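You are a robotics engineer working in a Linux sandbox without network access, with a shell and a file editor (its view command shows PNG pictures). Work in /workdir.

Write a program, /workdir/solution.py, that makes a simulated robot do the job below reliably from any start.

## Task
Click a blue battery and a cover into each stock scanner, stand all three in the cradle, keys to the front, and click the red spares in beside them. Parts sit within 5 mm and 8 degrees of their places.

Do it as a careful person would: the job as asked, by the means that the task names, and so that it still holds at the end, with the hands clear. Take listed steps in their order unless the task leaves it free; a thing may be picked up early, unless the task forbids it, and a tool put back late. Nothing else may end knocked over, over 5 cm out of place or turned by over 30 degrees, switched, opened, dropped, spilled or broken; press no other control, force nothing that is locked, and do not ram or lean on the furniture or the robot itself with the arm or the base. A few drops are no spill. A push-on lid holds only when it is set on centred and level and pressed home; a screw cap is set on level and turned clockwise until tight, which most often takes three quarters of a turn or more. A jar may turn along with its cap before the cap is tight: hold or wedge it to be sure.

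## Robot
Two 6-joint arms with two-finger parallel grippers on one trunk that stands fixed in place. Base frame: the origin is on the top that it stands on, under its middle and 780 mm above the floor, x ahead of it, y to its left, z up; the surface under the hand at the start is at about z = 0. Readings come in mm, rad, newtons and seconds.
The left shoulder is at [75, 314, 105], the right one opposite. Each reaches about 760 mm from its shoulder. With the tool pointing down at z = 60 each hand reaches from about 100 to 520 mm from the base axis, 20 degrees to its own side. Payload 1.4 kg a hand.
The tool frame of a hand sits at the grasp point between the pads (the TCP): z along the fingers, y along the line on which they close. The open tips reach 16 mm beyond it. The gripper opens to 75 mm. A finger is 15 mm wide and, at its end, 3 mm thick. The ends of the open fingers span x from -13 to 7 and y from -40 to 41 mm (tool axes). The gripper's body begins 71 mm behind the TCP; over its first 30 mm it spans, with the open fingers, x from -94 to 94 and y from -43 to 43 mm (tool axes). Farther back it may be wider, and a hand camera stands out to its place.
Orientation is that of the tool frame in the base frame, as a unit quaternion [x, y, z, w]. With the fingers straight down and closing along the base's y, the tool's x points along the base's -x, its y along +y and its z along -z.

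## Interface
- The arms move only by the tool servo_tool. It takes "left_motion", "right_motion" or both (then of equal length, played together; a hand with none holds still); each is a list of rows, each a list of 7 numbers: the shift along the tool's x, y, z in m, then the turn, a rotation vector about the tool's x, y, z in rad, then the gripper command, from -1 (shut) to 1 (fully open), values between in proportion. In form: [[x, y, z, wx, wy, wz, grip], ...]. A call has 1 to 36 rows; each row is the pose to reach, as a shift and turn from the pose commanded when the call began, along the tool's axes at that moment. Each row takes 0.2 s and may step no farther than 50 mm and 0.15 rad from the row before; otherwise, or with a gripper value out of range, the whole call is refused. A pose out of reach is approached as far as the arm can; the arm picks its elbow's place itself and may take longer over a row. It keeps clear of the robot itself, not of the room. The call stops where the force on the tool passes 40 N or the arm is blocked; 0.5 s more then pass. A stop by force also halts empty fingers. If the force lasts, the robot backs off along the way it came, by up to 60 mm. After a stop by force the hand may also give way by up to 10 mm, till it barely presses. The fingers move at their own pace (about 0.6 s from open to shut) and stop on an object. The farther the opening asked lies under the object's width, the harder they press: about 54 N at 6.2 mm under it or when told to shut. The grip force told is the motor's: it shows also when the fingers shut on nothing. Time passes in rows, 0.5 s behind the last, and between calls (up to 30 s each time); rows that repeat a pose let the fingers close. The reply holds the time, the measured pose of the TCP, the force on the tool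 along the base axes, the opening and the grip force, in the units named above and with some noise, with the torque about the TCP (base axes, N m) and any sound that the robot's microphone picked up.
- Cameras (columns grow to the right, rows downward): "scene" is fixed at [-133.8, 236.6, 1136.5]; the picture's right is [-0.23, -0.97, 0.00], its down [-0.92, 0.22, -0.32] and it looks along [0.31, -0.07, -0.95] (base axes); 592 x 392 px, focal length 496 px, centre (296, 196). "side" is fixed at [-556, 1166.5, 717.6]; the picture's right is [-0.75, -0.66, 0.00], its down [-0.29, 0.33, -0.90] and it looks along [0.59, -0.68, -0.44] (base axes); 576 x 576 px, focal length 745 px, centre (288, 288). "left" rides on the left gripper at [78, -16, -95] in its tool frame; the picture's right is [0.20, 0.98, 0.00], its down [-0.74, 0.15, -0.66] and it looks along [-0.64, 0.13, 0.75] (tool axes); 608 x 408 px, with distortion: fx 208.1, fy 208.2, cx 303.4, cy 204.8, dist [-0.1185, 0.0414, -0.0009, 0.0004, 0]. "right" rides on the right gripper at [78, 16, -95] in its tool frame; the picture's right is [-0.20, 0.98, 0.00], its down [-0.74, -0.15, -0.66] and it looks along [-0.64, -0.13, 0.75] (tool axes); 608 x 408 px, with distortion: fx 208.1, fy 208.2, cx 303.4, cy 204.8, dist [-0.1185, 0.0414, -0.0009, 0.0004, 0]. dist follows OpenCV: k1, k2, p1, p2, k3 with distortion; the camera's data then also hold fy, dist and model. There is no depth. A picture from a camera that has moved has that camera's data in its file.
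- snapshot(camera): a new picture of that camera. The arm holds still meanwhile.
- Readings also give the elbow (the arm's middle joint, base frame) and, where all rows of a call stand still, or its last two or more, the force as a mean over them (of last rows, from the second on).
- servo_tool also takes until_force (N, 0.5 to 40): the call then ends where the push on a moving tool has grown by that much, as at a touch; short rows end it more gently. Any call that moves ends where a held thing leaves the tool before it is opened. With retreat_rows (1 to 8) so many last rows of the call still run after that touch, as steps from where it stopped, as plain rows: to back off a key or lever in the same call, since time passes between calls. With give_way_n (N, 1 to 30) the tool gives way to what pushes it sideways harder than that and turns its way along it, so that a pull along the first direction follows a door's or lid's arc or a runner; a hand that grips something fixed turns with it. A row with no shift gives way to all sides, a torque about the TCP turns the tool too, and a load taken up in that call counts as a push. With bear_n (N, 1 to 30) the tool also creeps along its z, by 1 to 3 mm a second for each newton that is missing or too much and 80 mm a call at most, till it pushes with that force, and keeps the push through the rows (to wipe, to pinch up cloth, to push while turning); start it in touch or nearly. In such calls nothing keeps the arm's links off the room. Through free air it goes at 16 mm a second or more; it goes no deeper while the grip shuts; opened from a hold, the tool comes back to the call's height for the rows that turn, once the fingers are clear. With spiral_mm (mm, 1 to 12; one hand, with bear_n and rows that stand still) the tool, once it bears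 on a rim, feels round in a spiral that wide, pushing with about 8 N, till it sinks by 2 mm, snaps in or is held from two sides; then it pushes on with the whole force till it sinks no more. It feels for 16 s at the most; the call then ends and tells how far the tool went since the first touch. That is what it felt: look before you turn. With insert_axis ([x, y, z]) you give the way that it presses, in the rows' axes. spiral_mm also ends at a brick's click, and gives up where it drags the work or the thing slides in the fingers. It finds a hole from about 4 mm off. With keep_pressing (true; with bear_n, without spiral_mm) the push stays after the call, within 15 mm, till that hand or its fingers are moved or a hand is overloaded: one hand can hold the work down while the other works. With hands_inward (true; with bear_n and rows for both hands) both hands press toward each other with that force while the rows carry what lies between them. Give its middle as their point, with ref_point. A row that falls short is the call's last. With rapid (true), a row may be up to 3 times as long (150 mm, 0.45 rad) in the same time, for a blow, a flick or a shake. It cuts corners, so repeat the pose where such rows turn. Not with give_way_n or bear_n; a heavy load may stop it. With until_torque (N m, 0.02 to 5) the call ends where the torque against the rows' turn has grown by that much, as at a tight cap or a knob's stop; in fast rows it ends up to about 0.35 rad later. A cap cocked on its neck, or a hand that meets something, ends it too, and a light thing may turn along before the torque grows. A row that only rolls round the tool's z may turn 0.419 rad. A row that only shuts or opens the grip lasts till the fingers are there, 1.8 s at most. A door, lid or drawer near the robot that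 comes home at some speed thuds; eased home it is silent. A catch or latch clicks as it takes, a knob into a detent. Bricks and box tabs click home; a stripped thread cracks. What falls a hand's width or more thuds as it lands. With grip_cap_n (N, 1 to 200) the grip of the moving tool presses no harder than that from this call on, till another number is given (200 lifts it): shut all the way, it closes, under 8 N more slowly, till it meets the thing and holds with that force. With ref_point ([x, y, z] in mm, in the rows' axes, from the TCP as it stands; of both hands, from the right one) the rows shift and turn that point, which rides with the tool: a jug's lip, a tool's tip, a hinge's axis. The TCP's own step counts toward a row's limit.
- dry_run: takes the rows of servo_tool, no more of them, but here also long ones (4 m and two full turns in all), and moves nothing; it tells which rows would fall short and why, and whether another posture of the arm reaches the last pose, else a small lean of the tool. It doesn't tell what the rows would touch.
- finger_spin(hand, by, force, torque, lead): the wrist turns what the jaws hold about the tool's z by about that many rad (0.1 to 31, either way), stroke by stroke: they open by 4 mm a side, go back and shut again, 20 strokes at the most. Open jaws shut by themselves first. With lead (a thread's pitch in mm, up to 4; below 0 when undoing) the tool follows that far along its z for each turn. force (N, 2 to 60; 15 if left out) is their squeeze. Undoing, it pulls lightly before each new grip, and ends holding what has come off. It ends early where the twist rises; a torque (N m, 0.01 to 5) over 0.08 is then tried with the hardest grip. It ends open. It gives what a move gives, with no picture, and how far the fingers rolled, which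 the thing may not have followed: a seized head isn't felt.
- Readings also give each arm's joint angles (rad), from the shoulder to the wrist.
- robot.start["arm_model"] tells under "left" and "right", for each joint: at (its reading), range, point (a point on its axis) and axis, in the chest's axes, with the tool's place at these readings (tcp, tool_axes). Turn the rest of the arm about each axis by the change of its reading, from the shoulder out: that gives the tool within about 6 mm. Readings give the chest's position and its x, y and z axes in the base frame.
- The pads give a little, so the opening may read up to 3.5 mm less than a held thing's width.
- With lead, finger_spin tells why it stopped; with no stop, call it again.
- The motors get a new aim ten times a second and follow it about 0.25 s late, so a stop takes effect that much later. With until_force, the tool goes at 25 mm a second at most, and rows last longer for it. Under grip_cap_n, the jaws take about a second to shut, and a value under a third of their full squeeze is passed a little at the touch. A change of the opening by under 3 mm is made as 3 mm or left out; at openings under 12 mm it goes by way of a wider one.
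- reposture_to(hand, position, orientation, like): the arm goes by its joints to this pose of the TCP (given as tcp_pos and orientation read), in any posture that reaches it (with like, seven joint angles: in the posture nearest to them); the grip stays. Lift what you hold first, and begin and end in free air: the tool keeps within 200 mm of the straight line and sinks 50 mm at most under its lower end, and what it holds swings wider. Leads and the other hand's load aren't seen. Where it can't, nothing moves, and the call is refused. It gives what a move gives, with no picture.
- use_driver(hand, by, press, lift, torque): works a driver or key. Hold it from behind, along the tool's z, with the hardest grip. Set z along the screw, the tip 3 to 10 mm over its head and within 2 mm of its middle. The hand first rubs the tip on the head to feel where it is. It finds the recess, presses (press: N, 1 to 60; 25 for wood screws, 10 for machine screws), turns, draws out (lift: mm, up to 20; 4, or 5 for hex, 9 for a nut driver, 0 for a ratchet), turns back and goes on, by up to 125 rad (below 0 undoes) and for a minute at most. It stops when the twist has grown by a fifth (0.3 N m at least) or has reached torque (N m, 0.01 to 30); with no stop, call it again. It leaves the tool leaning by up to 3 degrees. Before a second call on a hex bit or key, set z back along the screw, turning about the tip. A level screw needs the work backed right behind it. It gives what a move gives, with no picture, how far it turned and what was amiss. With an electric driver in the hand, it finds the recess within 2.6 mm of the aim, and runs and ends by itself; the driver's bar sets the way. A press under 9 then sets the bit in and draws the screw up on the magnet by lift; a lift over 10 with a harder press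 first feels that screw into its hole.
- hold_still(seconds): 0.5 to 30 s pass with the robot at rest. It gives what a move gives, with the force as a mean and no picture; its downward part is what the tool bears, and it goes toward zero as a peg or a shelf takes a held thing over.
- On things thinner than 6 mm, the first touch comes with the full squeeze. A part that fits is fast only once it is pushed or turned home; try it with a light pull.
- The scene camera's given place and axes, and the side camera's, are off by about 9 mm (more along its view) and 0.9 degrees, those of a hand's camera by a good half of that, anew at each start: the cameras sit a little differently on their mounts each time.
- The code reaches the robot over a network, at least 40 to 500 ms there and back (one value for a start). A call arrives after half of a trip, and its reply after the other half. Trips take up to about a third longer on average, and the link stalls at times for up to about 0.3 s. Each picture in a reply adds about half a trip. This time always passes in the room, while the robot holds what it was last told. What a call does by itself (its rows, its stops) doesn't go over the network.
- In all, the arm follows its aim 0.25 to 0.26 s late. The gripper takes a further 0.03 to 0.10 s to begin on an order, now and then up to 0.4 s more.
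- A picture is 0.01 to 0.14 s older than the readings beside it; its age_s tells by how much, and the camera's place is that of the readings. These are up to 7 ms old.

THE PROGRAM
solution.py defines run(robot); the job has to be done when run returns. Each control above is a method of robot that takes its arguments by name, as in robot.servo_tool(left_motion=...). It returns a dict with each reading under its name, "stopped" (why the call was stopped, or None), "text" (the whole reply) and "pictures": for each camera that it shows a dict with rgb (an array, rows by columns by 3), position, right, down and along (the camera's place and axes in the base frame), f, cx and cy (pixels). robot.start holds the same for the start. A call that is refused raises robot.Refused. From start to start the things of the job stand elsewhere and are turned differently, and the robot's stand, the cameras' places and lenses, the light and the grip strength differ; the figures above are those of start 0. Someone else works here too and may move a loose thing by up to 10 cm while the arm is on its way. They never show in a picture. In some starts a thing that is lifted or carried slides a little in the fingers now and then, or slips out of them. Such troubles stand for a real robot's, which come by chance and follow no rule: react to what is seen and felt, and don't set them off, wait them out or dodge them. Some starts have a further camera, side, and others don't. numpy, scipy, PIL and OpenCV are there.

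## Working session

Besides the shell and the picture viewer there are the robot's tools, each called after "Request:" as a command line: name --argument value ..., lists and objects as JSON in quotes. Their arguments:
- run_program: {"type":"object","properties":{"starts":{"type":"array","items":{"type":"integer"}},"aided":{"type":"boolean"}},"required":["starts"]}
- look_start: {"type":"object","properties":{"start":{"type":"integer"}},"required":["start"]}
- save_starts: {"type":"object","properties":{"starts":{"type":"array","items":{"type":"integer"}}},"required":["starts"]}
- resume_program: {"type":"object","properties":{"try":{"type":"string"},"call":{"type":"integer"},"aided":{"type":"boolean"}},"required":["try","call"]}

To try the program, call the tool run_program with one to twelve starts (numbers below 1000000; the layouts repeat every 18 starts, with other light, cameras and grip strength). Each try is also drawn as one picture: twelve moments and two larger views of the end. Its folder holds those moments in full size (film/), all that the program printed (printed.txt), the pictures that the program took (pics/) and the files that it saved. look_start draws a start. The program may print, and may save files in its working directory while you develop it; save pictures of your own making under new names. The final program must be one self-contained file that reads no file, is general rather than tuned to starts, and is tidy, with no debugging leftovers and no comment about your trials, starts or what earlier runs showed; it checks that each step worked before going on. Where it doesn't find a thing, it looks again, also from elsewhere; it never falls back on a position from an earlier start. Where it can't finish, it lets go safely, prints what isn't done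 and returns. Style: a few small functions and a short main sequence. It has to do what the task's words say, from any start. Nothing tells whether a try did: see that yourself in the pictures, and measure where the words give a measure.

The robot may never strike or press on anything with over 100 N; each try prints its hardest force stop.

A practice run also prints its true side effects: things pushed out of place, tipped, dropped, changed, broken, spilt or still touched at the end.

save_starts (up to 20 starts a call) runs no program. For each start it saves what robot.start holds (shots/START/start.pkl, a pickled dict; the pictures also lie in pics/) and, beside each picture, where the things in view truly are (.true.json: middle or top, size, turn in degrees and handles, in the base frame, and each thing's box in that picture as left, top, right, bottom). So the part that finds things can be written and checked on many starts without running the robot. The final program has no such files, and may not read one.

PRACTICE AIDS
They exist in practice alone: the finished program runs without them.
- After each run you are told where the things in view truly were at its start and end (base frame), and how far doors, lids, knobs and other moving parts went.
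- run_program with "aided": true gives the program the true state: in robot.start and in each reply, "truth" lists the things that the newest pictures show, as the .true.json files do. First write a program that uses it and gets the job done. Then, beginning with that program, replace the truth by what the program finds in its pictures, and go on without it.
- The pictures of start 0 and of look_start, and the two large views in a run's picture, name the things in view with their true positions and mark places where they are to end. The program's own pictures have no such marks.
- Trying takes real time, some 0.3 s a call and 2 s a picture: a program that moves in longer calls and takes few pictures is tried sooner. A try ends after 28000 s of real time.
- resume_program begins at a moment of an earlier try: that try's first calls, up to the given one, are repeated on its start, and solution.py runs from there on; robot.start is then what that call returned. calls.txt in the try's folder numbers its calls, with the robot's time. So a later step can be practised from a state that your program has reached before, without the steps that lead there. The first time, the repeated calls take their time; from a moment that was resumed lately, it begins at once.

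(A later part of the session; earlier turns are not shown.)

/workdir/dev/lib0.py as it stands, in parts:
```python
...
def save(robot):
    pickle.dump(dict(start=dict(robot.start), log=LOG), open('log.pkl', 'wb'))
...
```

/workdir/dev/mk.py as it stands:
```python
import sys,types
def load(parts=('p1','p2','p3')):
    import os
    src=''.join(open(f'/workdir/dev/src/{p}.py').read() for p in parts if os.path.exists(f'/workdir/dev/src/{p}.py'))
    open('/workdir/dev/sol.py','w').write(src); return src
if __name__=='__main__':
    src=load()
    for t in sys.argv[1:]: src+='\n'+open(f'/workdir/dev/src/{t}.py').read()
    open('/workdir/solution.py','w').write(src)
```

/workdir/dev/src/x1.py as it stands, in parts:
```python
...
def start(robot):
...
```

```bash
cd /workdir; cat dev/src/p3.py
```

```text
# ---------------------------------------------------------------- the map

class Part:
    def __init__(self, kind, T):
        self.kind, self.pose, self.in_hand, self.done, self.share = kind, T, None, False, 0


class Hand(Arm):
    """An arm with its camera."""

    def __init__(self, robot, side):
        super().__init__(robot, side)
        self.given_mount, self.finger_pictures = self.mount, []

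    @property
    def camera(self):
        return self.tool @ self.mount

    def calibrate(self, picture):
        """Find where the camera really sits from the open fingers, seen on many backgrounds."""
        self.finger_pictures.append(picture["rgb"])
        view = View({**picture, "rgb": np.mean(self.finger_pictures, 0)})
        T, _, share = view.fit(finger_edges(75), inv(self.given_mount), (4, 4, 4, .3, .3, .3))
        if share > .7:
            self.mount = inv(T)

    def view(self):
        picture = self.robot.snapshot(camera=self.side)["pictures"][self.side]
        width = self.value("width")
        if width > 74.5 and len(self.finger_pictures) < 8:
            self.calibrate(picture)
        view = View(picture)
        for solid in gripper_solids(width):
            view.hide(apply(inv(self.mount), solid))
        return view


class Bench:
    """The hands and the parts. A Kalman filter keeps joint errors and part poses in agreement."""

    LYING = [0, 1, 2, 5]

    def __init__(self, robot):
        self.hands = self.left, self.right = Hand(robot, "left"), Hand(robot, "right")
        self.parts = []
        self.doubt = np.diag(np.tile(np.r_[Arm.STEADY_ERROR, Arm.POSTURE_ERROR], 2) ** 2)

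    def all(self, *kinds):
        return [part for part in self.parts if part.kind in kinds and not part.done]

    def add(self, kind, T):
        self.parts.append(Part(kind, T))
        self.doubt = np.pad(self.doubt, (0, 4))
        self.place(self.parts[-1], T)
        return self.parts[-1]

    def place(self, part, T):
        """Start afresh on a part that lies at about T."""
        part.pose, part.in_hand = flat((*T[:2, 3], 6), heading(T[:3, 0])), None
        slots = 24 + 4 * self.parts.index(part) + np.arange(4)
        self.doubt[slots], self.doubt[:, slots] = 0, 0
        self.doubt[slots, slots] = np.array([60, 60, 5, 20 * DEG]) ** 2

    def observe(self, hand, part, seen, covariance):
        """Take in a part's pose in a hand's camera, unless it disagrees with what is known."""
        arm = 12 * self.hands.index(hand) + np.arange(12)
        slots = 24 + 4 * self.parts.index(part) + np.arange(4)
        kept, fresh = np.ones(len(self.doubt)), np.zeros(len(self.doubt))
        kept[arm[6:]] = hand.nearness
        fresh[arm[6:]] = Arm.POSTURE_ERROR ** 2 * (1.02 - hand.nearness ** 2)
        fresh[slots] = np.array([.7, .7, .5, .3 * DEG]) ** 2
        doubt = self.doubt * np.outer(kept, kept) + np.diag(fresh)
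        T, H = hand.camera @ seen, np.zeros((6, len(doubt)))
        H[:, arm] = -np.tile(adjoint(inv(T)) @ hand.jacobian(hand.joints), 2)
        H[self.LYING, slots] = 1
        miss = motion(inv(part.pose) @ T)
        weight = inv(H @ doubt @ H.T + covariance + np.diag([0, 0, 0, .25 * DEG, .25 * DEG, 0]) ** 2)
        if miss @ weight @ miss > 40:
            return False
        gain = doubt @ H.T @ weight
        self.doubt, change = doubt - gain @ H @ doubt, gain @ miss
        hand.errors[1] *= hand.nearness
        hand.checked_at = hand.value("joint angles")
        for one, step in zip(self.hands, change[:24].reshape(2, 2, 6)):
            one.errors += step
        for one, step in zip(self.parts, change[24:].reshape(-1, 4)):
            one.pose = one.pose @ flat(step[:3], step[3] / DEG)
        return True

    def update(self, hand, part, seen, covariance):
        """Take in a sighting of a part that may have been moved; false unless it lies flat."""
        if self.observe(hand, part, seen, covariance):
            return True
        self.place(part, hand.camera @ seen)
        return self.observe(hand, part, seen, covariance)

    def spot(self, hand, view, kind, middle, radius):
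        """Sightings (pose in the camera, covariance, share) of a kind round middle, best first."""
        low, high = np.subtract(middle[:2], radius), np.add(middle[:2], radius)
        guesses = view.candidates(kind, inv(hand.camera) @ pose(6 * Z), low, high, 6)
        if kind.yaws.stop > 180:
            guesses += [T @ flat(0 * Z, 180) for T in guesses]
        fits, found = [view.fit(kind.edges, T, (5, 5, 5, 2, 2, 4)) for T in guesses], []
        for fit in sorted(fits, key=lambda fit: -fit[2]):
            if fit[2] > .68 and not any(overlap(kind, fit[0], other[0]) for other in found):
                found.append(fit)
        return found

    def note(self, hand, view, kind, middle, radius):
        """Enter all parts of a kind that a view shows round middle."""
        for seen, covariance, share in self.spot(hand, view, kind, middle, radius):
            T = hand.camera @ seen
            part = next((p for p in self.all(kind) if overlap(kind, p.pose, T)), None) or self.add(kind, T)
            if kind.yaws.stop == 180 and part.pose[:2, 0] @ T[:2, 0] < 0:
                part.pose, slots = part.pose @ flat(0 * Z, 180), 24 + 4 * self.parts.index(part) + np.arange(2)
                self.doubt[slots] *= -1
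                self.doubt[:, slots] *= -1
            if (self.observe(hand, part, seen, covariance)
                    or share > part.share and self.update(hand, part, seen, covariance)):
                part.share = max(part.share, share)

    def obstacles(self, *but):
        boxes = [box(np.eye(4), (-500, -1200, -200), (1200, 1200, 0)),
                 box(np.eye(4), (-80, -55, 0), (30, 55, 900))]
        boxes += [box(cradle.pose, (305, -900, -8), (600, 900, 260)) for cradle in self.all(CRADLE)]
        return boxes + [(part.pose @ part.kind.solid[0], part.kind.solid[1]) for part in self.parts
                        if part.in_hand is None and part.share and part not in but]

    def go(self, hand, target, *but):
        hand.travel(target, self.obstacles(*but))

    def survey(self, hand, kinds, lookouts):
        for bearing, radius, tilt in lookouts:
            self.go(hand, hand_pose(hand.around(bearing, radius, 150), bearing, tilt))
            view = hand.view()
            for kind in kinds:
                self.note(hand, view, kind, hand.around(bearing, radius + 3 * tilt, 0), 190)


def overlap(kind, a, b):
    return np.all(np.abs((inv(a) @ b)[:2, 3]) < .7 * kind.size[:2])
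```

```bash
cd /workdir; cat dev/src/x1.py; echo ------; cat dev/src/x3.py; echo ------; cat dev/src/x2.py; echo -----; cat dev/src/tail.py
```

```text
def relook(b, hand, part, spread=(6, 6, 5, 1.5, 1.5, 4), view=None):
    view = view or hand.view(); old = part.pose
    M, cov, share = view.fit(part.kind.edges, inv(hand.camera) @ part.pose, spread)
    if share < .65:
        say('lost', share)
        f = [f for f in b.spot(hand, view, part.kind, part.pose[:3, 3], 120) if not any(overlap(part.kind, p.pose, hand.camera @ f[0]) for p in b.all(part.kind) if p is not part)]
        if f: M, cov, share = f[0]
        if part.kind.yaws.stop == 180 and (hand.camera @ M)[:2, 0] @ old[:2, 0] < 0: M = M @ flat(0 * Z, 180)
    ok = b.update(hand, part, M, cov)
    say('look', part.kind.name, ok, 'share %.2f' % share, xyzw(part.pose), 'moved', six(inv(old) @ part.pose)[[0, 1, 2, 5]], 'res', six(inv(part.pose) @ hand.camera @ M), 'dq', hand.offsets / DEG)
def inhand(hand, view=None):
    view = view or hand.view(); p = hand.load
    M, cov, share = view.fit(p.kind.edges, inv(hand.mount) @ p.in_hand, (3, 2, 3, 1.5, 4, 1.5))
    say('inhand %.2f' % share, six(inv(p.in_hand) @ hand.mount @ M), 'sd', np.sqrt(np.diag(cov)) * (1, 1, 1, 57, 57, 57))
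    if share > .5: p.in_hand = hand.mount @ M
    view.hide(apply(inv(hand.mount) @ p.in_hand, p.kind.hull))
    return view
def take(b, hand, part, grasp, opening):
    b.go(hand, pose(50 * Z) @ part.pose @ grasp); hand.grip(opening)
    relook(b, hand, part)
    hand.settle(pose(25 * Z) @ part.pose @ grasp)
    relook(b, hand, part)
    hand.settle(pose(22 * Z) @ part.pose @ grasp)
    hand.line(part.pose @ grasp, until_force=12)
    hand.settle(part.pose @ grasp)
    relook(b, hand, part)
    part.in_hand = inv(hand.tool) @ part.pose
    say('width', hand.grip(0), hand.value('grip_force'), 'vs plan', six(grasp @ part.in_hand)); hand.load = part
    inhand(hand)
    hand.shift(40 * Z); inhand(hand)
def drop(b, hand, opening):
    p = hand.load; b.place(p, hand.tool @ p.in_hand); hand.load = None
    hand.grip(opening)
def start(robot):
    b = Bench(robot); L, R = b.left, b.right
    b.survey(L, [EMPTY], [(70, 230, 20), (52, 330, 25)])
    b.survey(L, [CRADLE, CARD], [(-20, 180, 10), (0, 200, 15)])
    b.survey(R, [CRADLE], [(66, 380, 25)])
    b.survey(R, [BATTERY, SPARE, COVER], [(35, 260, 10), (15, 400, 20), (15, 300, 10)])
    for p in b.parts: say(p.kind.name, xyzw(p.pose), '%.2f' % p.share)
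    for h in (L, R): say(h.side, six(inv(h.given_mount) @ h.mount), h.offsets / DEG)
    return b, L, R, b.all(CRADLE)[0]
def bring(b, L, s, spot):
    take(b, L, s, hand_pose((0, 0, 18)), 75)
    b.go(L, pose(30 * Z) @ spot @ inv(s.in_hand)); inhand(L)
    L.line(pose(-8 * Z) @ spot @ inv(s.in_hand), until_force=8)
    say('touch at', six(inv(spot) @ L.tool @ s.in_hand)); drop(b, L, 75)
    L.shift(50 * Z); relook(b, L, s)
    b.go(L, hand_pose(L.around(30, 200, 150), 30, 10))
def press(b, R, top):
    c = R.clicks
    R.settle(pose(30 * Z) @ top); R.grip(0)
    R.settle(pose(22 * Z) @ top)
    R.line(pose(8 * Z) @ top, until_force=6); say('touch', six(inv(top) @ R.tool))
    for n in (14, 22, 30):
        if R.clicks == c: R.send([np.eye(4)] * 10, bear_n=n)
    R.shift(45 * Z)
def fit_in(b, R, s, kind, nxt, h):
    p = min(b.all(kind), key=lambda p: p.pose[0, 3])
    if abs((heading(p.pose[:3, 0]) - R.bearing(p.pose[:3, 3]) + 180) % 360 - 180) > 90: b.place(p, p.pose @ flat(0 * Z, 180))
    take(b, R, p, hand_pose((0, 0, h)), kind.size[1] + 16)
    seat = lambda: s.pose @ flat(SEAT, 180)
    rel = lambda *a: say('rel', six(inv(seat()) @ R.tool @ p.in_hand), *a)
    up = 4 if kind is BATTERY else 14
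    b.go(R, pose((up + 30) * Z) @ seat() @ inv(p.in_hand))
    for hh in (8, 4):
        relook(b, R, s, view=inhand(R))
        R.settle(pose((up + hh) * Z) @ seat() @ inv(p.in_hand), .6)
        rel()
    R.line(pose(-5 * Z) @ seat() @ inv(p.in_hand), until_force=8)
    rel(); relook(b, R, s, view=inhand(R)); rel(truth('stock', 'ner batt', 'cover'))
    drop(b, R, kind.size[1] + 16); p.done = True; p.share = 0; s.kind = nxt
    press(b, R, seat() @ hand_pose((0, 0, kind.size[2])))
    R.grip(60); relook(b, R, s)
KEYS = Kind('keys', (150, 54, 39), BODY, range(0, 360, 5))
def hand_over(b, L, R, s, cr):
    take(b, R, s, hand_pose((15, 0, 18), 180), 68)
    b.go(R, cr.pose @ hand_pose((-25, -260, 122), 90, 65)); inhand(R)
    G = pose((-58, 0, 10), -Y * 90 * DEG) @ hand_pose((0, 0, 0), 0, 20)
    S = R.tool @ s.in_hand
    b.go(L, S @ G @ pose(-80 * Z))
    for back in (45, 25, 0, 0):
        v = L.view(); M, cov, share = v.fit(KEYS.edges, inv(L.camera) @ S, (10, 10, 10, 3, 3, 3) if back == 45 else (3, 3, 3, 1, 1, 1))
        say('keys %.2f' % share, six(inv(S) @ L.camera @ M), np.sqrt(np.diag(cov)) * (1, 1, 1, 57, 57, 57), truth('stock')); S = L.camera @ M
        L.settle(S @ G @ pose(-back * Z))
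    say('width', L.grip(0)); held = inv(L.tool) @ S
    R.grip(75); R.load = None; L.load = s; s.in_hand = held; s.kind = KEYS
    R.line(R.tool @ pose(-50 * Z)); inhand(L)
    b.go(R, hand_pose(R.around(30, 260, 150), 30, 10))
def stand(b, L, s, cr):
    seat = lambda: cr.pose @ pose(POCKETS[0] + (0, 0, 75 - 32), Y * 90 * DEG) @ pose(-10.25 * Z)
    rel = lambda *a: say('rel', six(inv(seat()) @ L.tool @ s.in_hand), *a)
    b.go(L, pose(55 * Z) @ seat() @ inv(s.in_hand))
    for hh in (42, 38):
        relook(b, L, cr, view=inhand(L))
        L.settle(pose(hh * Z) @ seat() @ inv(s.in_hand), .6); rel(truth('stock'))
    L.line(pose(-8 * Z) @ seat() @ inv(s.in_hand), until_force=8); rel()
    relook(b, L, cr, view=inhand(L)); rel(truth('stock'))
    L.send([np.eye(4)] * 10, bear_n=20, insert_axis=list(L.tool[:3, :3].T @ -Z)); rel()
    relook(b, L, cr, view=inhand(L)); rel(truth('stock'))
    L.shift(8 * Z); L.grip(75); L.load = None; L.shift(50 * Z); L.view(); say(truth('stock'))
def run(robot):
    b, L, R, cr = start(robot)
    s = min(b.all(EMPTY), key=lambda p: p.pose[0, 3])
    bring(b, L, s, cr.pose @ flat((0, -280, 0), -90))
    fit_in(b, R, s, BATTERY, LOADED, 23)
    fit_in(b, R, s, COVER, CLOSED, 21)
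    hand_over(b, L, R, s, cr)
    stand(b, L, s, cr)
------
def tr(): return [(t['name'][-3:], t['centre'], t.get('tilt'), t['yaw']) for t in _S['truth'] if abs(t['centre'][1]) < 30]
def face(b, R, p, yaw=None):
    yaw = R.bearing(p.pose[:3, 3]) if yaw is None else yaw
    if abs((heading(p.pose[:3, 0]) - yaw + 180) % 360 - 180) > 90: b.place(p, p.pose @ flat(0 * Z, 180))
def put(b, R, p, T, op):
    b.go(R, pose(35 * Z) @ T @ inv(p.in_hand)); R.settle(pose(25 * Z) @ T @ inv(p.in_hand))
    R.line(pose(-8 * Z) @ T @ inv(p.in_hand), until_force=6); drop(b, R, op); R.shift(50 * Z)
def flip(b, R, p, h):
    op = p.kind.size[1] + 14; face(b, R, p); T = p.pose; bear = R.bearing(T[:3, 3])
    take(b, R, p, hand_pose((0, 0, h)), op)
    put(b, R, p, flat(T[:3, 3], bear + 90), op)
    b.place(p, p.pose @ flat(0 * Z, 180))
def try_in(b, R, s, p, h, keep=False, tilt=0):
    op = p.kind.size[1] + 14
    if not R.load: take(b, R, p, hand_pose((0, 0, h), 0, tilt), op)
    seat = lambda: s.pose @ flat(SEAT, 180); up = 14 if p.kind is COVER else 4
    b.go(R, pose((up + 30) * Z) @ seat() @ inv(p.in_hand))
    for hh in (up + 6, 9, 8):
        relook(b, R, s, view=inhand(R))
        R.settle(pose(hh * Z) @ seat() @ inv(p.in_hand), .6)
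    R.line(pose(-5 * Z) @ seat() @ inv(p.in_hand), until_force=5); c = R.clicks
    if six(inv(seat()) @ R.tool @ p.in_hand)[2] > 2.5: R.send([np.eye(4)] * 4, bear_n=8, spiral_mm=4)
    for n in (12, 20, 30):
        R.send([np.eye(4)] * 12, bear_n=n, insert_axis=[float(x) for x in R.tool[:3, :3].T @ -Z]); R.view(); print(p.kind.name, n, R.reply.get('heard'), tr())
        if R.clicks > c: break
    R.shift((n * .45) * Z)
    if R.clicks > c or keep:
        drop(b, R, op); p.done = True; p.share = 0; R.shift(50 * Z)
    else: R.shift(40 * Z)
    return R.clicks > c
------
def tr(y=0): return [(t['name'][-3:], t['centre'], t.get('tilt'), t['yaw']) for t in _S['truth'] if abs(t['centre'][1] - y) < 30 and t['centre'][0] < 290]
def run(robot):
    b = restore(robot, '019*', 174); L, R = b.hands; cr = b.all(CRADLE)[0]
    s = b.all(LOADED)[0]; s.kind = CLOSED
    hand_over(b, L, R, s, cr)
    for k in (0, 1, 2):
        seat = lambda: cr.pose @ pose(POCKETS[k] + (0, 0, 75 - 32), Y * 90 * DEG) @ pose(-10.25 * Z)
        b.go(L, pose(55 * Z) @ seat() @ inv(s.in_hand))
        relook(b, L, cr, view=inhand(L))
        L.settle(pose(40 * Z) @ seat() @ inv(s.in_hand), .6)
        L.line(pose(-8 * Z) @ seat() @ inv(s.in_hand), until_force=8)
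        c = L.clicks
        L.send([np.eye(4)] * 14, bear_n=28, insert_axis=[float(x) for x in L.tool[:3, :3].T @ -Z]); h = L.reply.get('heard'); L.view(); print('pocket', k, h, tr(404 - 75 * k))
        L.shift(12 * Z)
        if h or k == 2: break
        L.shift(50 * Z)
    L.grip(75); L.load = None; s.in_hand = None; s.pose = seat(); L.shift(50 * Z)
    b.go(L, hand_pose(L.around(50, 230, 150), 50, 10))
    p = min(b.all(SPARE), key=lambda p: p.pose[0, 3])
    take(b, R, p, hand_pose((0, 0, 24), 90, 33), 72)
    for k in (0, 1):
        seat = lambda: cr.pose @ flat(BAYS[k])
        b.go(R, pose(30 * Z) @ seat() @ inv(p.in_hand))
        for hh in (12, 8):
            relook(b, R, cr, view=inhand(R))
            R.settle(pose(hh * Z) @ seat() @ inv(p.in_hand), .6)
        R.line(pose(-5 * Z) @ seat() @ inv(p.in_hand), until_force=5); ax = [float(x) for x in R.tool[:3, :3].T @ -Z]
        say('rel', six(inv(seat()) @ R.tool @ p.in_hand))
        if six(inv(seat()) @ R.tool @ p.in_hand)[2] > 2.5: R.send([np.eye(4)] * 4, bear_n=8, spiral_mm=4, insert_axis=ax)
        c = R.clicks
        for n in (12, 20, 30):
            R.send([np.eye(4)] * 12, bear_n=n, insert_axis=ax); R.view(); print('bay', k, n, R.reply.get('heard'), tr(181 - 62 * k))
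            if R.clicks > c: return
        R.shift(50 * Z)
-----


# ================= dev instrumentation
import pickle as _pk, time as _tm, traceback as _tb
np.set_printoptions(suppress=True, precision=1, linewidth=220)
_LOG = []; _OUT = open('dev.txt', 'w'); _S = dict(n=0, truth=[], pic=None)
def say(*a):
    print('[%d]' % _S['n'], *a, file=_OUT, flush=True)
class _Proxy:
    def __init__(s, robot):
        s._r = robot; s.start = robot.start; s.Refused = robot.Refused; _S['truth'] = robot.start.get('truth') or []
    def __getattr__(s, name):
        def call(**kw):
            _checkpoint(); _S['n'] += 1
            r = getattr(s._r, name)(**kw)
            if name == 'snapshot':
                _S['pic'] = (_S['n'], kw['camera'])
                if r.get('truth'): _S['truth'] = r['truth']
                if r.get('heard'): say('   heard in snapshot', r['heard'])
                _LOG.append(dict(n=_S['n'], name=name, kw=kw, truth=r.get('truth'), pic={k: v for k, v in r['pictures'][kw['camera']].items() if k != 'rgb'}))
            else:
                _LOG.append(dict(n=_S['n'], name=name, kw=kw, r={k: v for k, v in r.items() if k not in ('pictures', 'truth')}))
                extra = [l for l in r['text'].split('\n') if not l.startswith(('time_s', 'left_', 'right_', 'chest', 'left joints', 'right joints'))]
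                extra = [l.replace('the force on the tool changed by as much as was asked; the commanded pose now lies on the row\'s line, as far along as the tool got', 'TOUCH') for l in extra]
                opts = {k: v for k, v in kw.items() if 'motion' not in k}
                h = 'left' if 'left_motion' in kw else 'right'
                if extra or r.get('stopped') or opts:
                    say('   ', h, 't=%.0f' % r['time_s'], opts, 'p', r[h + '_tcp_pos'], 'F', r[h + '_ft_force'], 'w', r[h + '_width'], '|', ' / '.join(extra)[:400])
            return r
        return call
def six(T): return motion(T) * (1, 1, 1, 1 / DEG, 1 / DEG, 1 / DEG)
def xyzw(T): return np.r_[T[:3, 3], heading(T[:3, 0])]
def truth(*keys):
    return [(t['name'][-7:], t['centre'], t.get('yaw'), t.get('tilt')) for t in _S['truth'] if any(k in t['name'] for k in keys) and 'cradle' not in t['name']]
_fit = View.fit
def _logged_fit(self, edges, T, spread):
    out = _fit(self, edges, T, spread)
    name = next((k for k, v in globals().items() if isinstance(v, Kind) and v.edges is edges), None)
    if name or out[2] > 0:
        _LOG.append(dict(n=_S['n'], name='fit', pic=_S['pic'], kind=name, edges=None if name else edges, T0=T, spread=spread, T=out[0], cov=out[1], share=out[2], hidden=cv2.imencode('.png', np.uint8(self.hidden * 255))[1]))
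    return out
View.fit = _logged_fit
_view = Hand.view
def _logged_view(self):
    v = _view(self)
    _LOG.append(dict(n=_S['n'], name='view', side=self.side, tool=self.tool, mount=self.mount, errors=self.errors.copy(), reply={k: x for k, x in self.reply.items() if k not in ('pictures', 'truth')}))
    return v
Hand.view = _logged_view
import copy as _cp, glob as _gl
_STATES = {}; _init = Bench.__init__
def _bench_init(self, robot):
    _init(self, robot); _S['bench'] = self
Bench.__init__ = _bench_init
def _enc(v, b):
    if isinstance(v, Kind): return ('KIND', next(k for k, x in globals().items() if x is v))
    if isinstance(v, Part): return ('PART', b.parts.index(v)) if v in b.parts else None
    if isinstance(v, Arm): return ('HAND', b.hands.index(v))
    if isinstance(v, list): return [_enc(x, b) for x in v]
    if isinstance(v, np.ndarray): return np.float32(v) if v.size > 999 else v.copy()
    if isinstance(v, dict): return {k: _enc(x, b) for k, x in v.items() if k not in ('pictures', 'truth')}
    return v
def _dec(v, b):
    if isinstance(v, tuple) and len(v) == 2 and isinstance(v[0], str): return {'KIND': globals(), 'PART': b.parts, 'HAND': b.hands}[v[0]][v[1]]
    if isinstance(v, list): return [_dec(x, b) for x in v]
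    if isinstance(v, np.ndarray) and v.dtype == np.float32: return np.float64(v)
    return v
def _checkpoint():
    b = _S.get('bench')
    if b is None: return
    skip = ('robot', 'finger_pictures', 'hands', 'parts', 'left', 'right', 'twists', 'limits', 'pivots', 'axes', 'zero', 'home', 'other', 'bench')
    d = lambda o: {k: _enc(v, b) for k, v in vars(o).items() if k not in skip}
    _STATES[_S['n']] = dict(bench=d(b), hands=[d(h) for h in b.hands], parts=[d(p) for p in b.parts])
def restore(robot, pattern, n):
    L = _pk.load(open(sorted(_gl.glob('/workdir/runs/' + pattern + '/log.pkl'))[-1], 'rb')); st = L['states'][n]
    robot.start = _S['start'] = L['start']; _S['n'] = n
    b = Bench(robot); b.parts += [Part(None, None) for _ in st['parts']]
    for o, d in zip([b, *b.hands, *b.parts], [st['bench'], *st['hands'], *st['parts']]):
        vars(o).update({k: _dec(v, b) for k, v in d.items()})
    for h in b.hands: h.finger_pictures = [None] * 99
    return b
_main = run
def run(robot):
    t0 = _tm.process_time()
    try:
        _main(_Proxy(robot))
    except BaseException:
        say(_tb.format_exc()); print(_tb.format_exc()[-600:])
    finally:
        say('cpu', _tm.process_time() - t0)
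        _checkpoint(); st = dict(_S.get('start') or robot.start)
        st['pictures'] = {k: {a: x for a, x in p.items() if a != 'rgb'} for k, p in st.get('pictures', {}).items()}
        _pk.dump(dict(start=st, log=_LOG, states=_STATES), open('log.pkl', 'wb'))
```

```bash
cd /workdir; cat dev/dv.py; cat dev/t25.py; ls runs | tail -25; ls shots; python3 - <<'E'
import json,glob
for n in range(18):
    fs=sorted(glob.glob(f'/workdir/shots/{n}/pics/*.true.json'))
    if not fs: print(n,'none'); continue
    things={}
    for f in fs:
        d=json.load(open(f))
        if isinstance(d,dict): d=d.get('things',d)
        for t in d:
            c=t.get('centre') or t.get('top')
            things[(t['name'],tuple(round(x) for x in c))]=t
    print(n,[(k[0][:14],k[1][:2],round(t.get('yaw',0))) for k,t in things.items() if k[1][1]>450])
E
```

```text
import mk; mk.load()
from sol import *
import vis0,pickle,time,types
from vis0 import sheet
np.set_printoptions(suppress=True,precision=2,linewidth=200)
KIND={'stock scanner':EMPTY,'scanner battery':BATTERY,'spare battery':SPARE,'battery cover':COVER,'scanner cradle':CRADLE}
def tp(t): return flat((t['centre'][0],t['centre'][1],t['foot_top_z'][0]),t['yaw']+90)
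def overlay(v,items,s=2,gain=1.5,raw=None):
    im=cv2.resize(np.clip((v.image if raw is None else raw)*gain,0,255).astype(np.uint8),None,fx=s,fy=s,interpolation=cv2.INTER_CUBIC)
    h=cv2.resize(v.hidden,None,fx=s,fy=s)>.5; im[h^cv2.erode(h.astype(np.uint8),np.ones((3,3))).astype(bool)]=(255,0,255)
    for (e,T),col in zip(items,[(0,255,0),(255,60,60),(0,200,255),(255,255,255)]*9):
        for u in (v.lay_out(e,T)[1]+.5)*s-.5: cv2.circle(im,tuple(np.round(u*16).astype(int)),14,col,-1,cv2.LINE_AA,4)
    return im
import glob,json
from PIL import Image
def loadrun(pat):
    d=sorted(glob.glob('/workdir/runs/'+pat))[-1]; L=pickle.load(open(d+'/log.pkl','rb')); L['dir']=d; return L
def getview(L,n):
    e=next(e for e in L['log'] if e['n']==n and e['name']=='snapshot'); cam=e['kw']['camera']
    p=dict(e['pic'],rgb=np.array(Image.open(sorted((f for f in glob.glob(L['dir']+'/pics/*.png') if '/000_' not in f),key=lambda f:int(f.split('/')[-1].split('_')[0]))[snaps(L).index(n)-len(snaps(L))]).convert('RGB')))
    v=View(p); v.raw=p['rgb']; v.truth=e['truth']
    w=next((x for x in L['log'] if x['n']==n and x['name']=='view'),None)
    if w:
        v.tool,v.mount,v.side,v.info=w['tool'],w['mount'],w['side'],w
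        for s in gripper_solids(w['reply'][cam+'_width']): v.hide(apply(inv(v.mount),s))
    return v
def snaps(L): return [e['n'] for e in L['log'] if e['name']=='snapshot']
from dv import *
import sys
BODY_E=np.array(BODY,EDGE)
L=loadrun(sys.argv[1]); ns=[int(x) for x in sys.argv[2:]]
ims=[]
for n in ns:
    v=getview(L,n); items=[]
    for e in L['log']:
        if e['name']=='fit' and e['pic'][0]==n and e['share']>.4:
            items.append(((globals()[e['kind']].edges if e['kind'] in globals() else BODY_E) if e['kind'] else e['edges'],e['T']))
    ims.append(overlay(v,items,s=1.5,gain=1.4,raw=v.raw.astype(float)))
while len(ims)%2: ims.append(ims[0]*0)
Image.fromarray(np.vstack([np.hstack(ims[i:i+2]) for i in range(0,len(ims),2)])).save('/tmp/a.png')
002_start1
003_start0
004_start1
004_start2
004_start3
004_start5
005_start3
006_start6
007_start6
008_start6
009_start6
010_start6
011_start6
012_start6
013_start6
014_start6
015_start6
016_start6
017_start6
018_start6
019_start6
020_start6
0
1
10
11
12
13
14
15
16
17
2
3
4
5
6
7
8
9
0 [('stock scanner', (425, 535), -88), ('stock scanner', (423, 635), -93), ('stock scanner', (204, 570), -84)]
1 [('stock scanner', (425, 485), -88), ('stock scanner', (423, 585), -93), ('stock scanner', (207, 516), 53)]
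2 [('stock scanner', (425, 535), -88), ('stock scanner', (400, 636), -89), ('stock scanner', (252, 602), -4)]
3 [('stock scanner', (425, 535), -88), ('stock scanner', (423, 635), -93), ('stock scanner', (263, 585), -89)]
4 [('stock scanner', (425, 535), -88), ('stock scanner', (423, 635), -93), ('stock scanner', (208, 576), -149)]
5 [('stock scanner', (425, 535), -88), ('stock scanner', (423, 635), -93), ('stock scanner', (203, 600), -48)]
6 [('stock scanner', (425, 535), -88), ('stock scanner', (423, 635), -93), ('stock scanner', (263, 585), -89)]
7 [('stock scanner', (425, 535), -88), ('stock scanner', (423, 635), -93), ('stock scanner', (263, 585), -89)]
8 [('stock scanner', (425, 535), -88), ('stock scanner', (423, 635), -93), ('stock scanner', (213, 569), 115)]
9 [('stock scanner', (425, 535), -88), ('stock scanner', (423, 635), -93), ('stock scanner', (217, 601), 53)]
10 [('stock scanner', (425, 535), -88), ('stock scanner', (423, 635), -93), ('stock scanner', (208, 593), -66)]
11 [('stock scanner', (425, 535), -88), ('stock scanner', (375, 642), -84), ('stock scanner', (202, 600), 71)]
12 [('stock scanner', (425, 535), -88), ('stock scanner', (423, 635), -93), ('stock scanner', (285, 583), 0)]
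13 [('stock scanner', (425, 535), -88), ('stock scanner', (423, 635), -93), ('stock scanner', (242, 568), 150)]
14 [('stock scanner', (425, 535), -88), ('stock scanner', (423, 635), -93), ('stock scanner', (263, 585), -89)]
15 [('stock scanner', (425, 535), -88), ('stock scanner', (423, 635), -93), ('stock scanner', (225, 590), -10)]
16 [('stock scanner', (425, 535), -88), ('stock scanner', (423, 635), -93), ('stock scanner', (226, 572), -37)]
17 [('stock scanner', (425, 535), -88), ('stock scanner', (423, 635), -93), ('stock scanner', (204, 595), -78)]
```

View /workdir/start0/pics/000_scene.png

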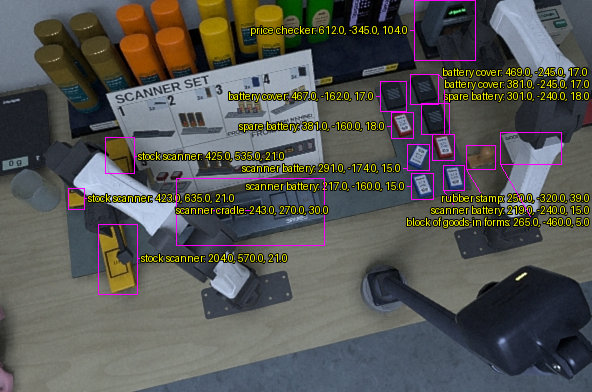

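View /workdir/start0/pics/000_side.png

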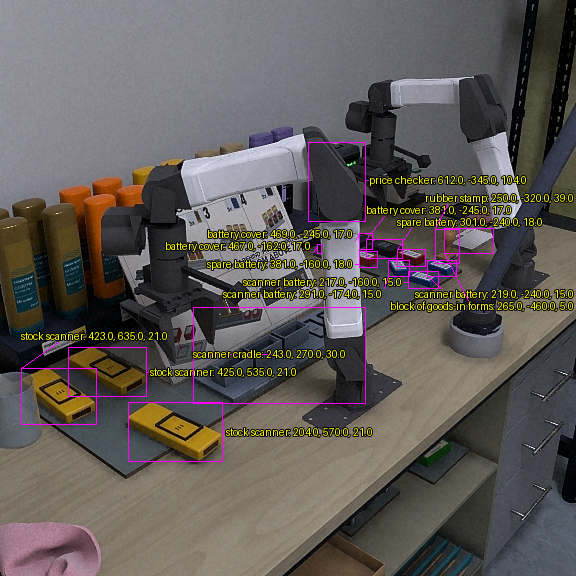

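```bash
cd /workdir/dev
cat > t27.py <<'E'
import numpy as np,cv2,pickle
from PIL import Image
ims=[]
for n in range(18):
    s=pickle.load(open(f'/workdir/shots/{n}/start.pkl','rb')); p=s['pictures']['scene']
    dy=-50 if n==1 else 0
    row=[]
    for (y0,y1) in ((860,460),(-100,-460)):
        xs=np.arange(600,120,-2.); ys=np.arange(y0,y1,-2.)+dy
        P=np.stack(np.broadcast_arrays(xs[:,None],ys[None],20.),-1)-p['position']
        u=p['f']*(P@p['right'])/(P@p['along'])+p['cx']; v=p['f']*(P@p['down'])/(P@p['along'])+p['cy']
        im=cv2.remap(p['rgb'],np.float32(u),np.float32(v),cv2.INTER_CUBIC); im=np.uint8(np.clip(im*(95/im.mean()),0,255))
        row.append(im)
    im=np.hstack(row).copy(); cv2.putText(im,str(n),(3,15),0,.5,(255,0,0),2); im[:,-2:]=255; im[-2:]=255; ims.append(im)
ims+= [ims[0]*0]*2
Image.fromarray(np.vstack([np.hstack(ims[i:i+4]) for i in range(0,20,4)])).save('/tmp/a.png')
E
rm -f /tmp/a.png; python3 t27.py
```

```text
(no output)
```

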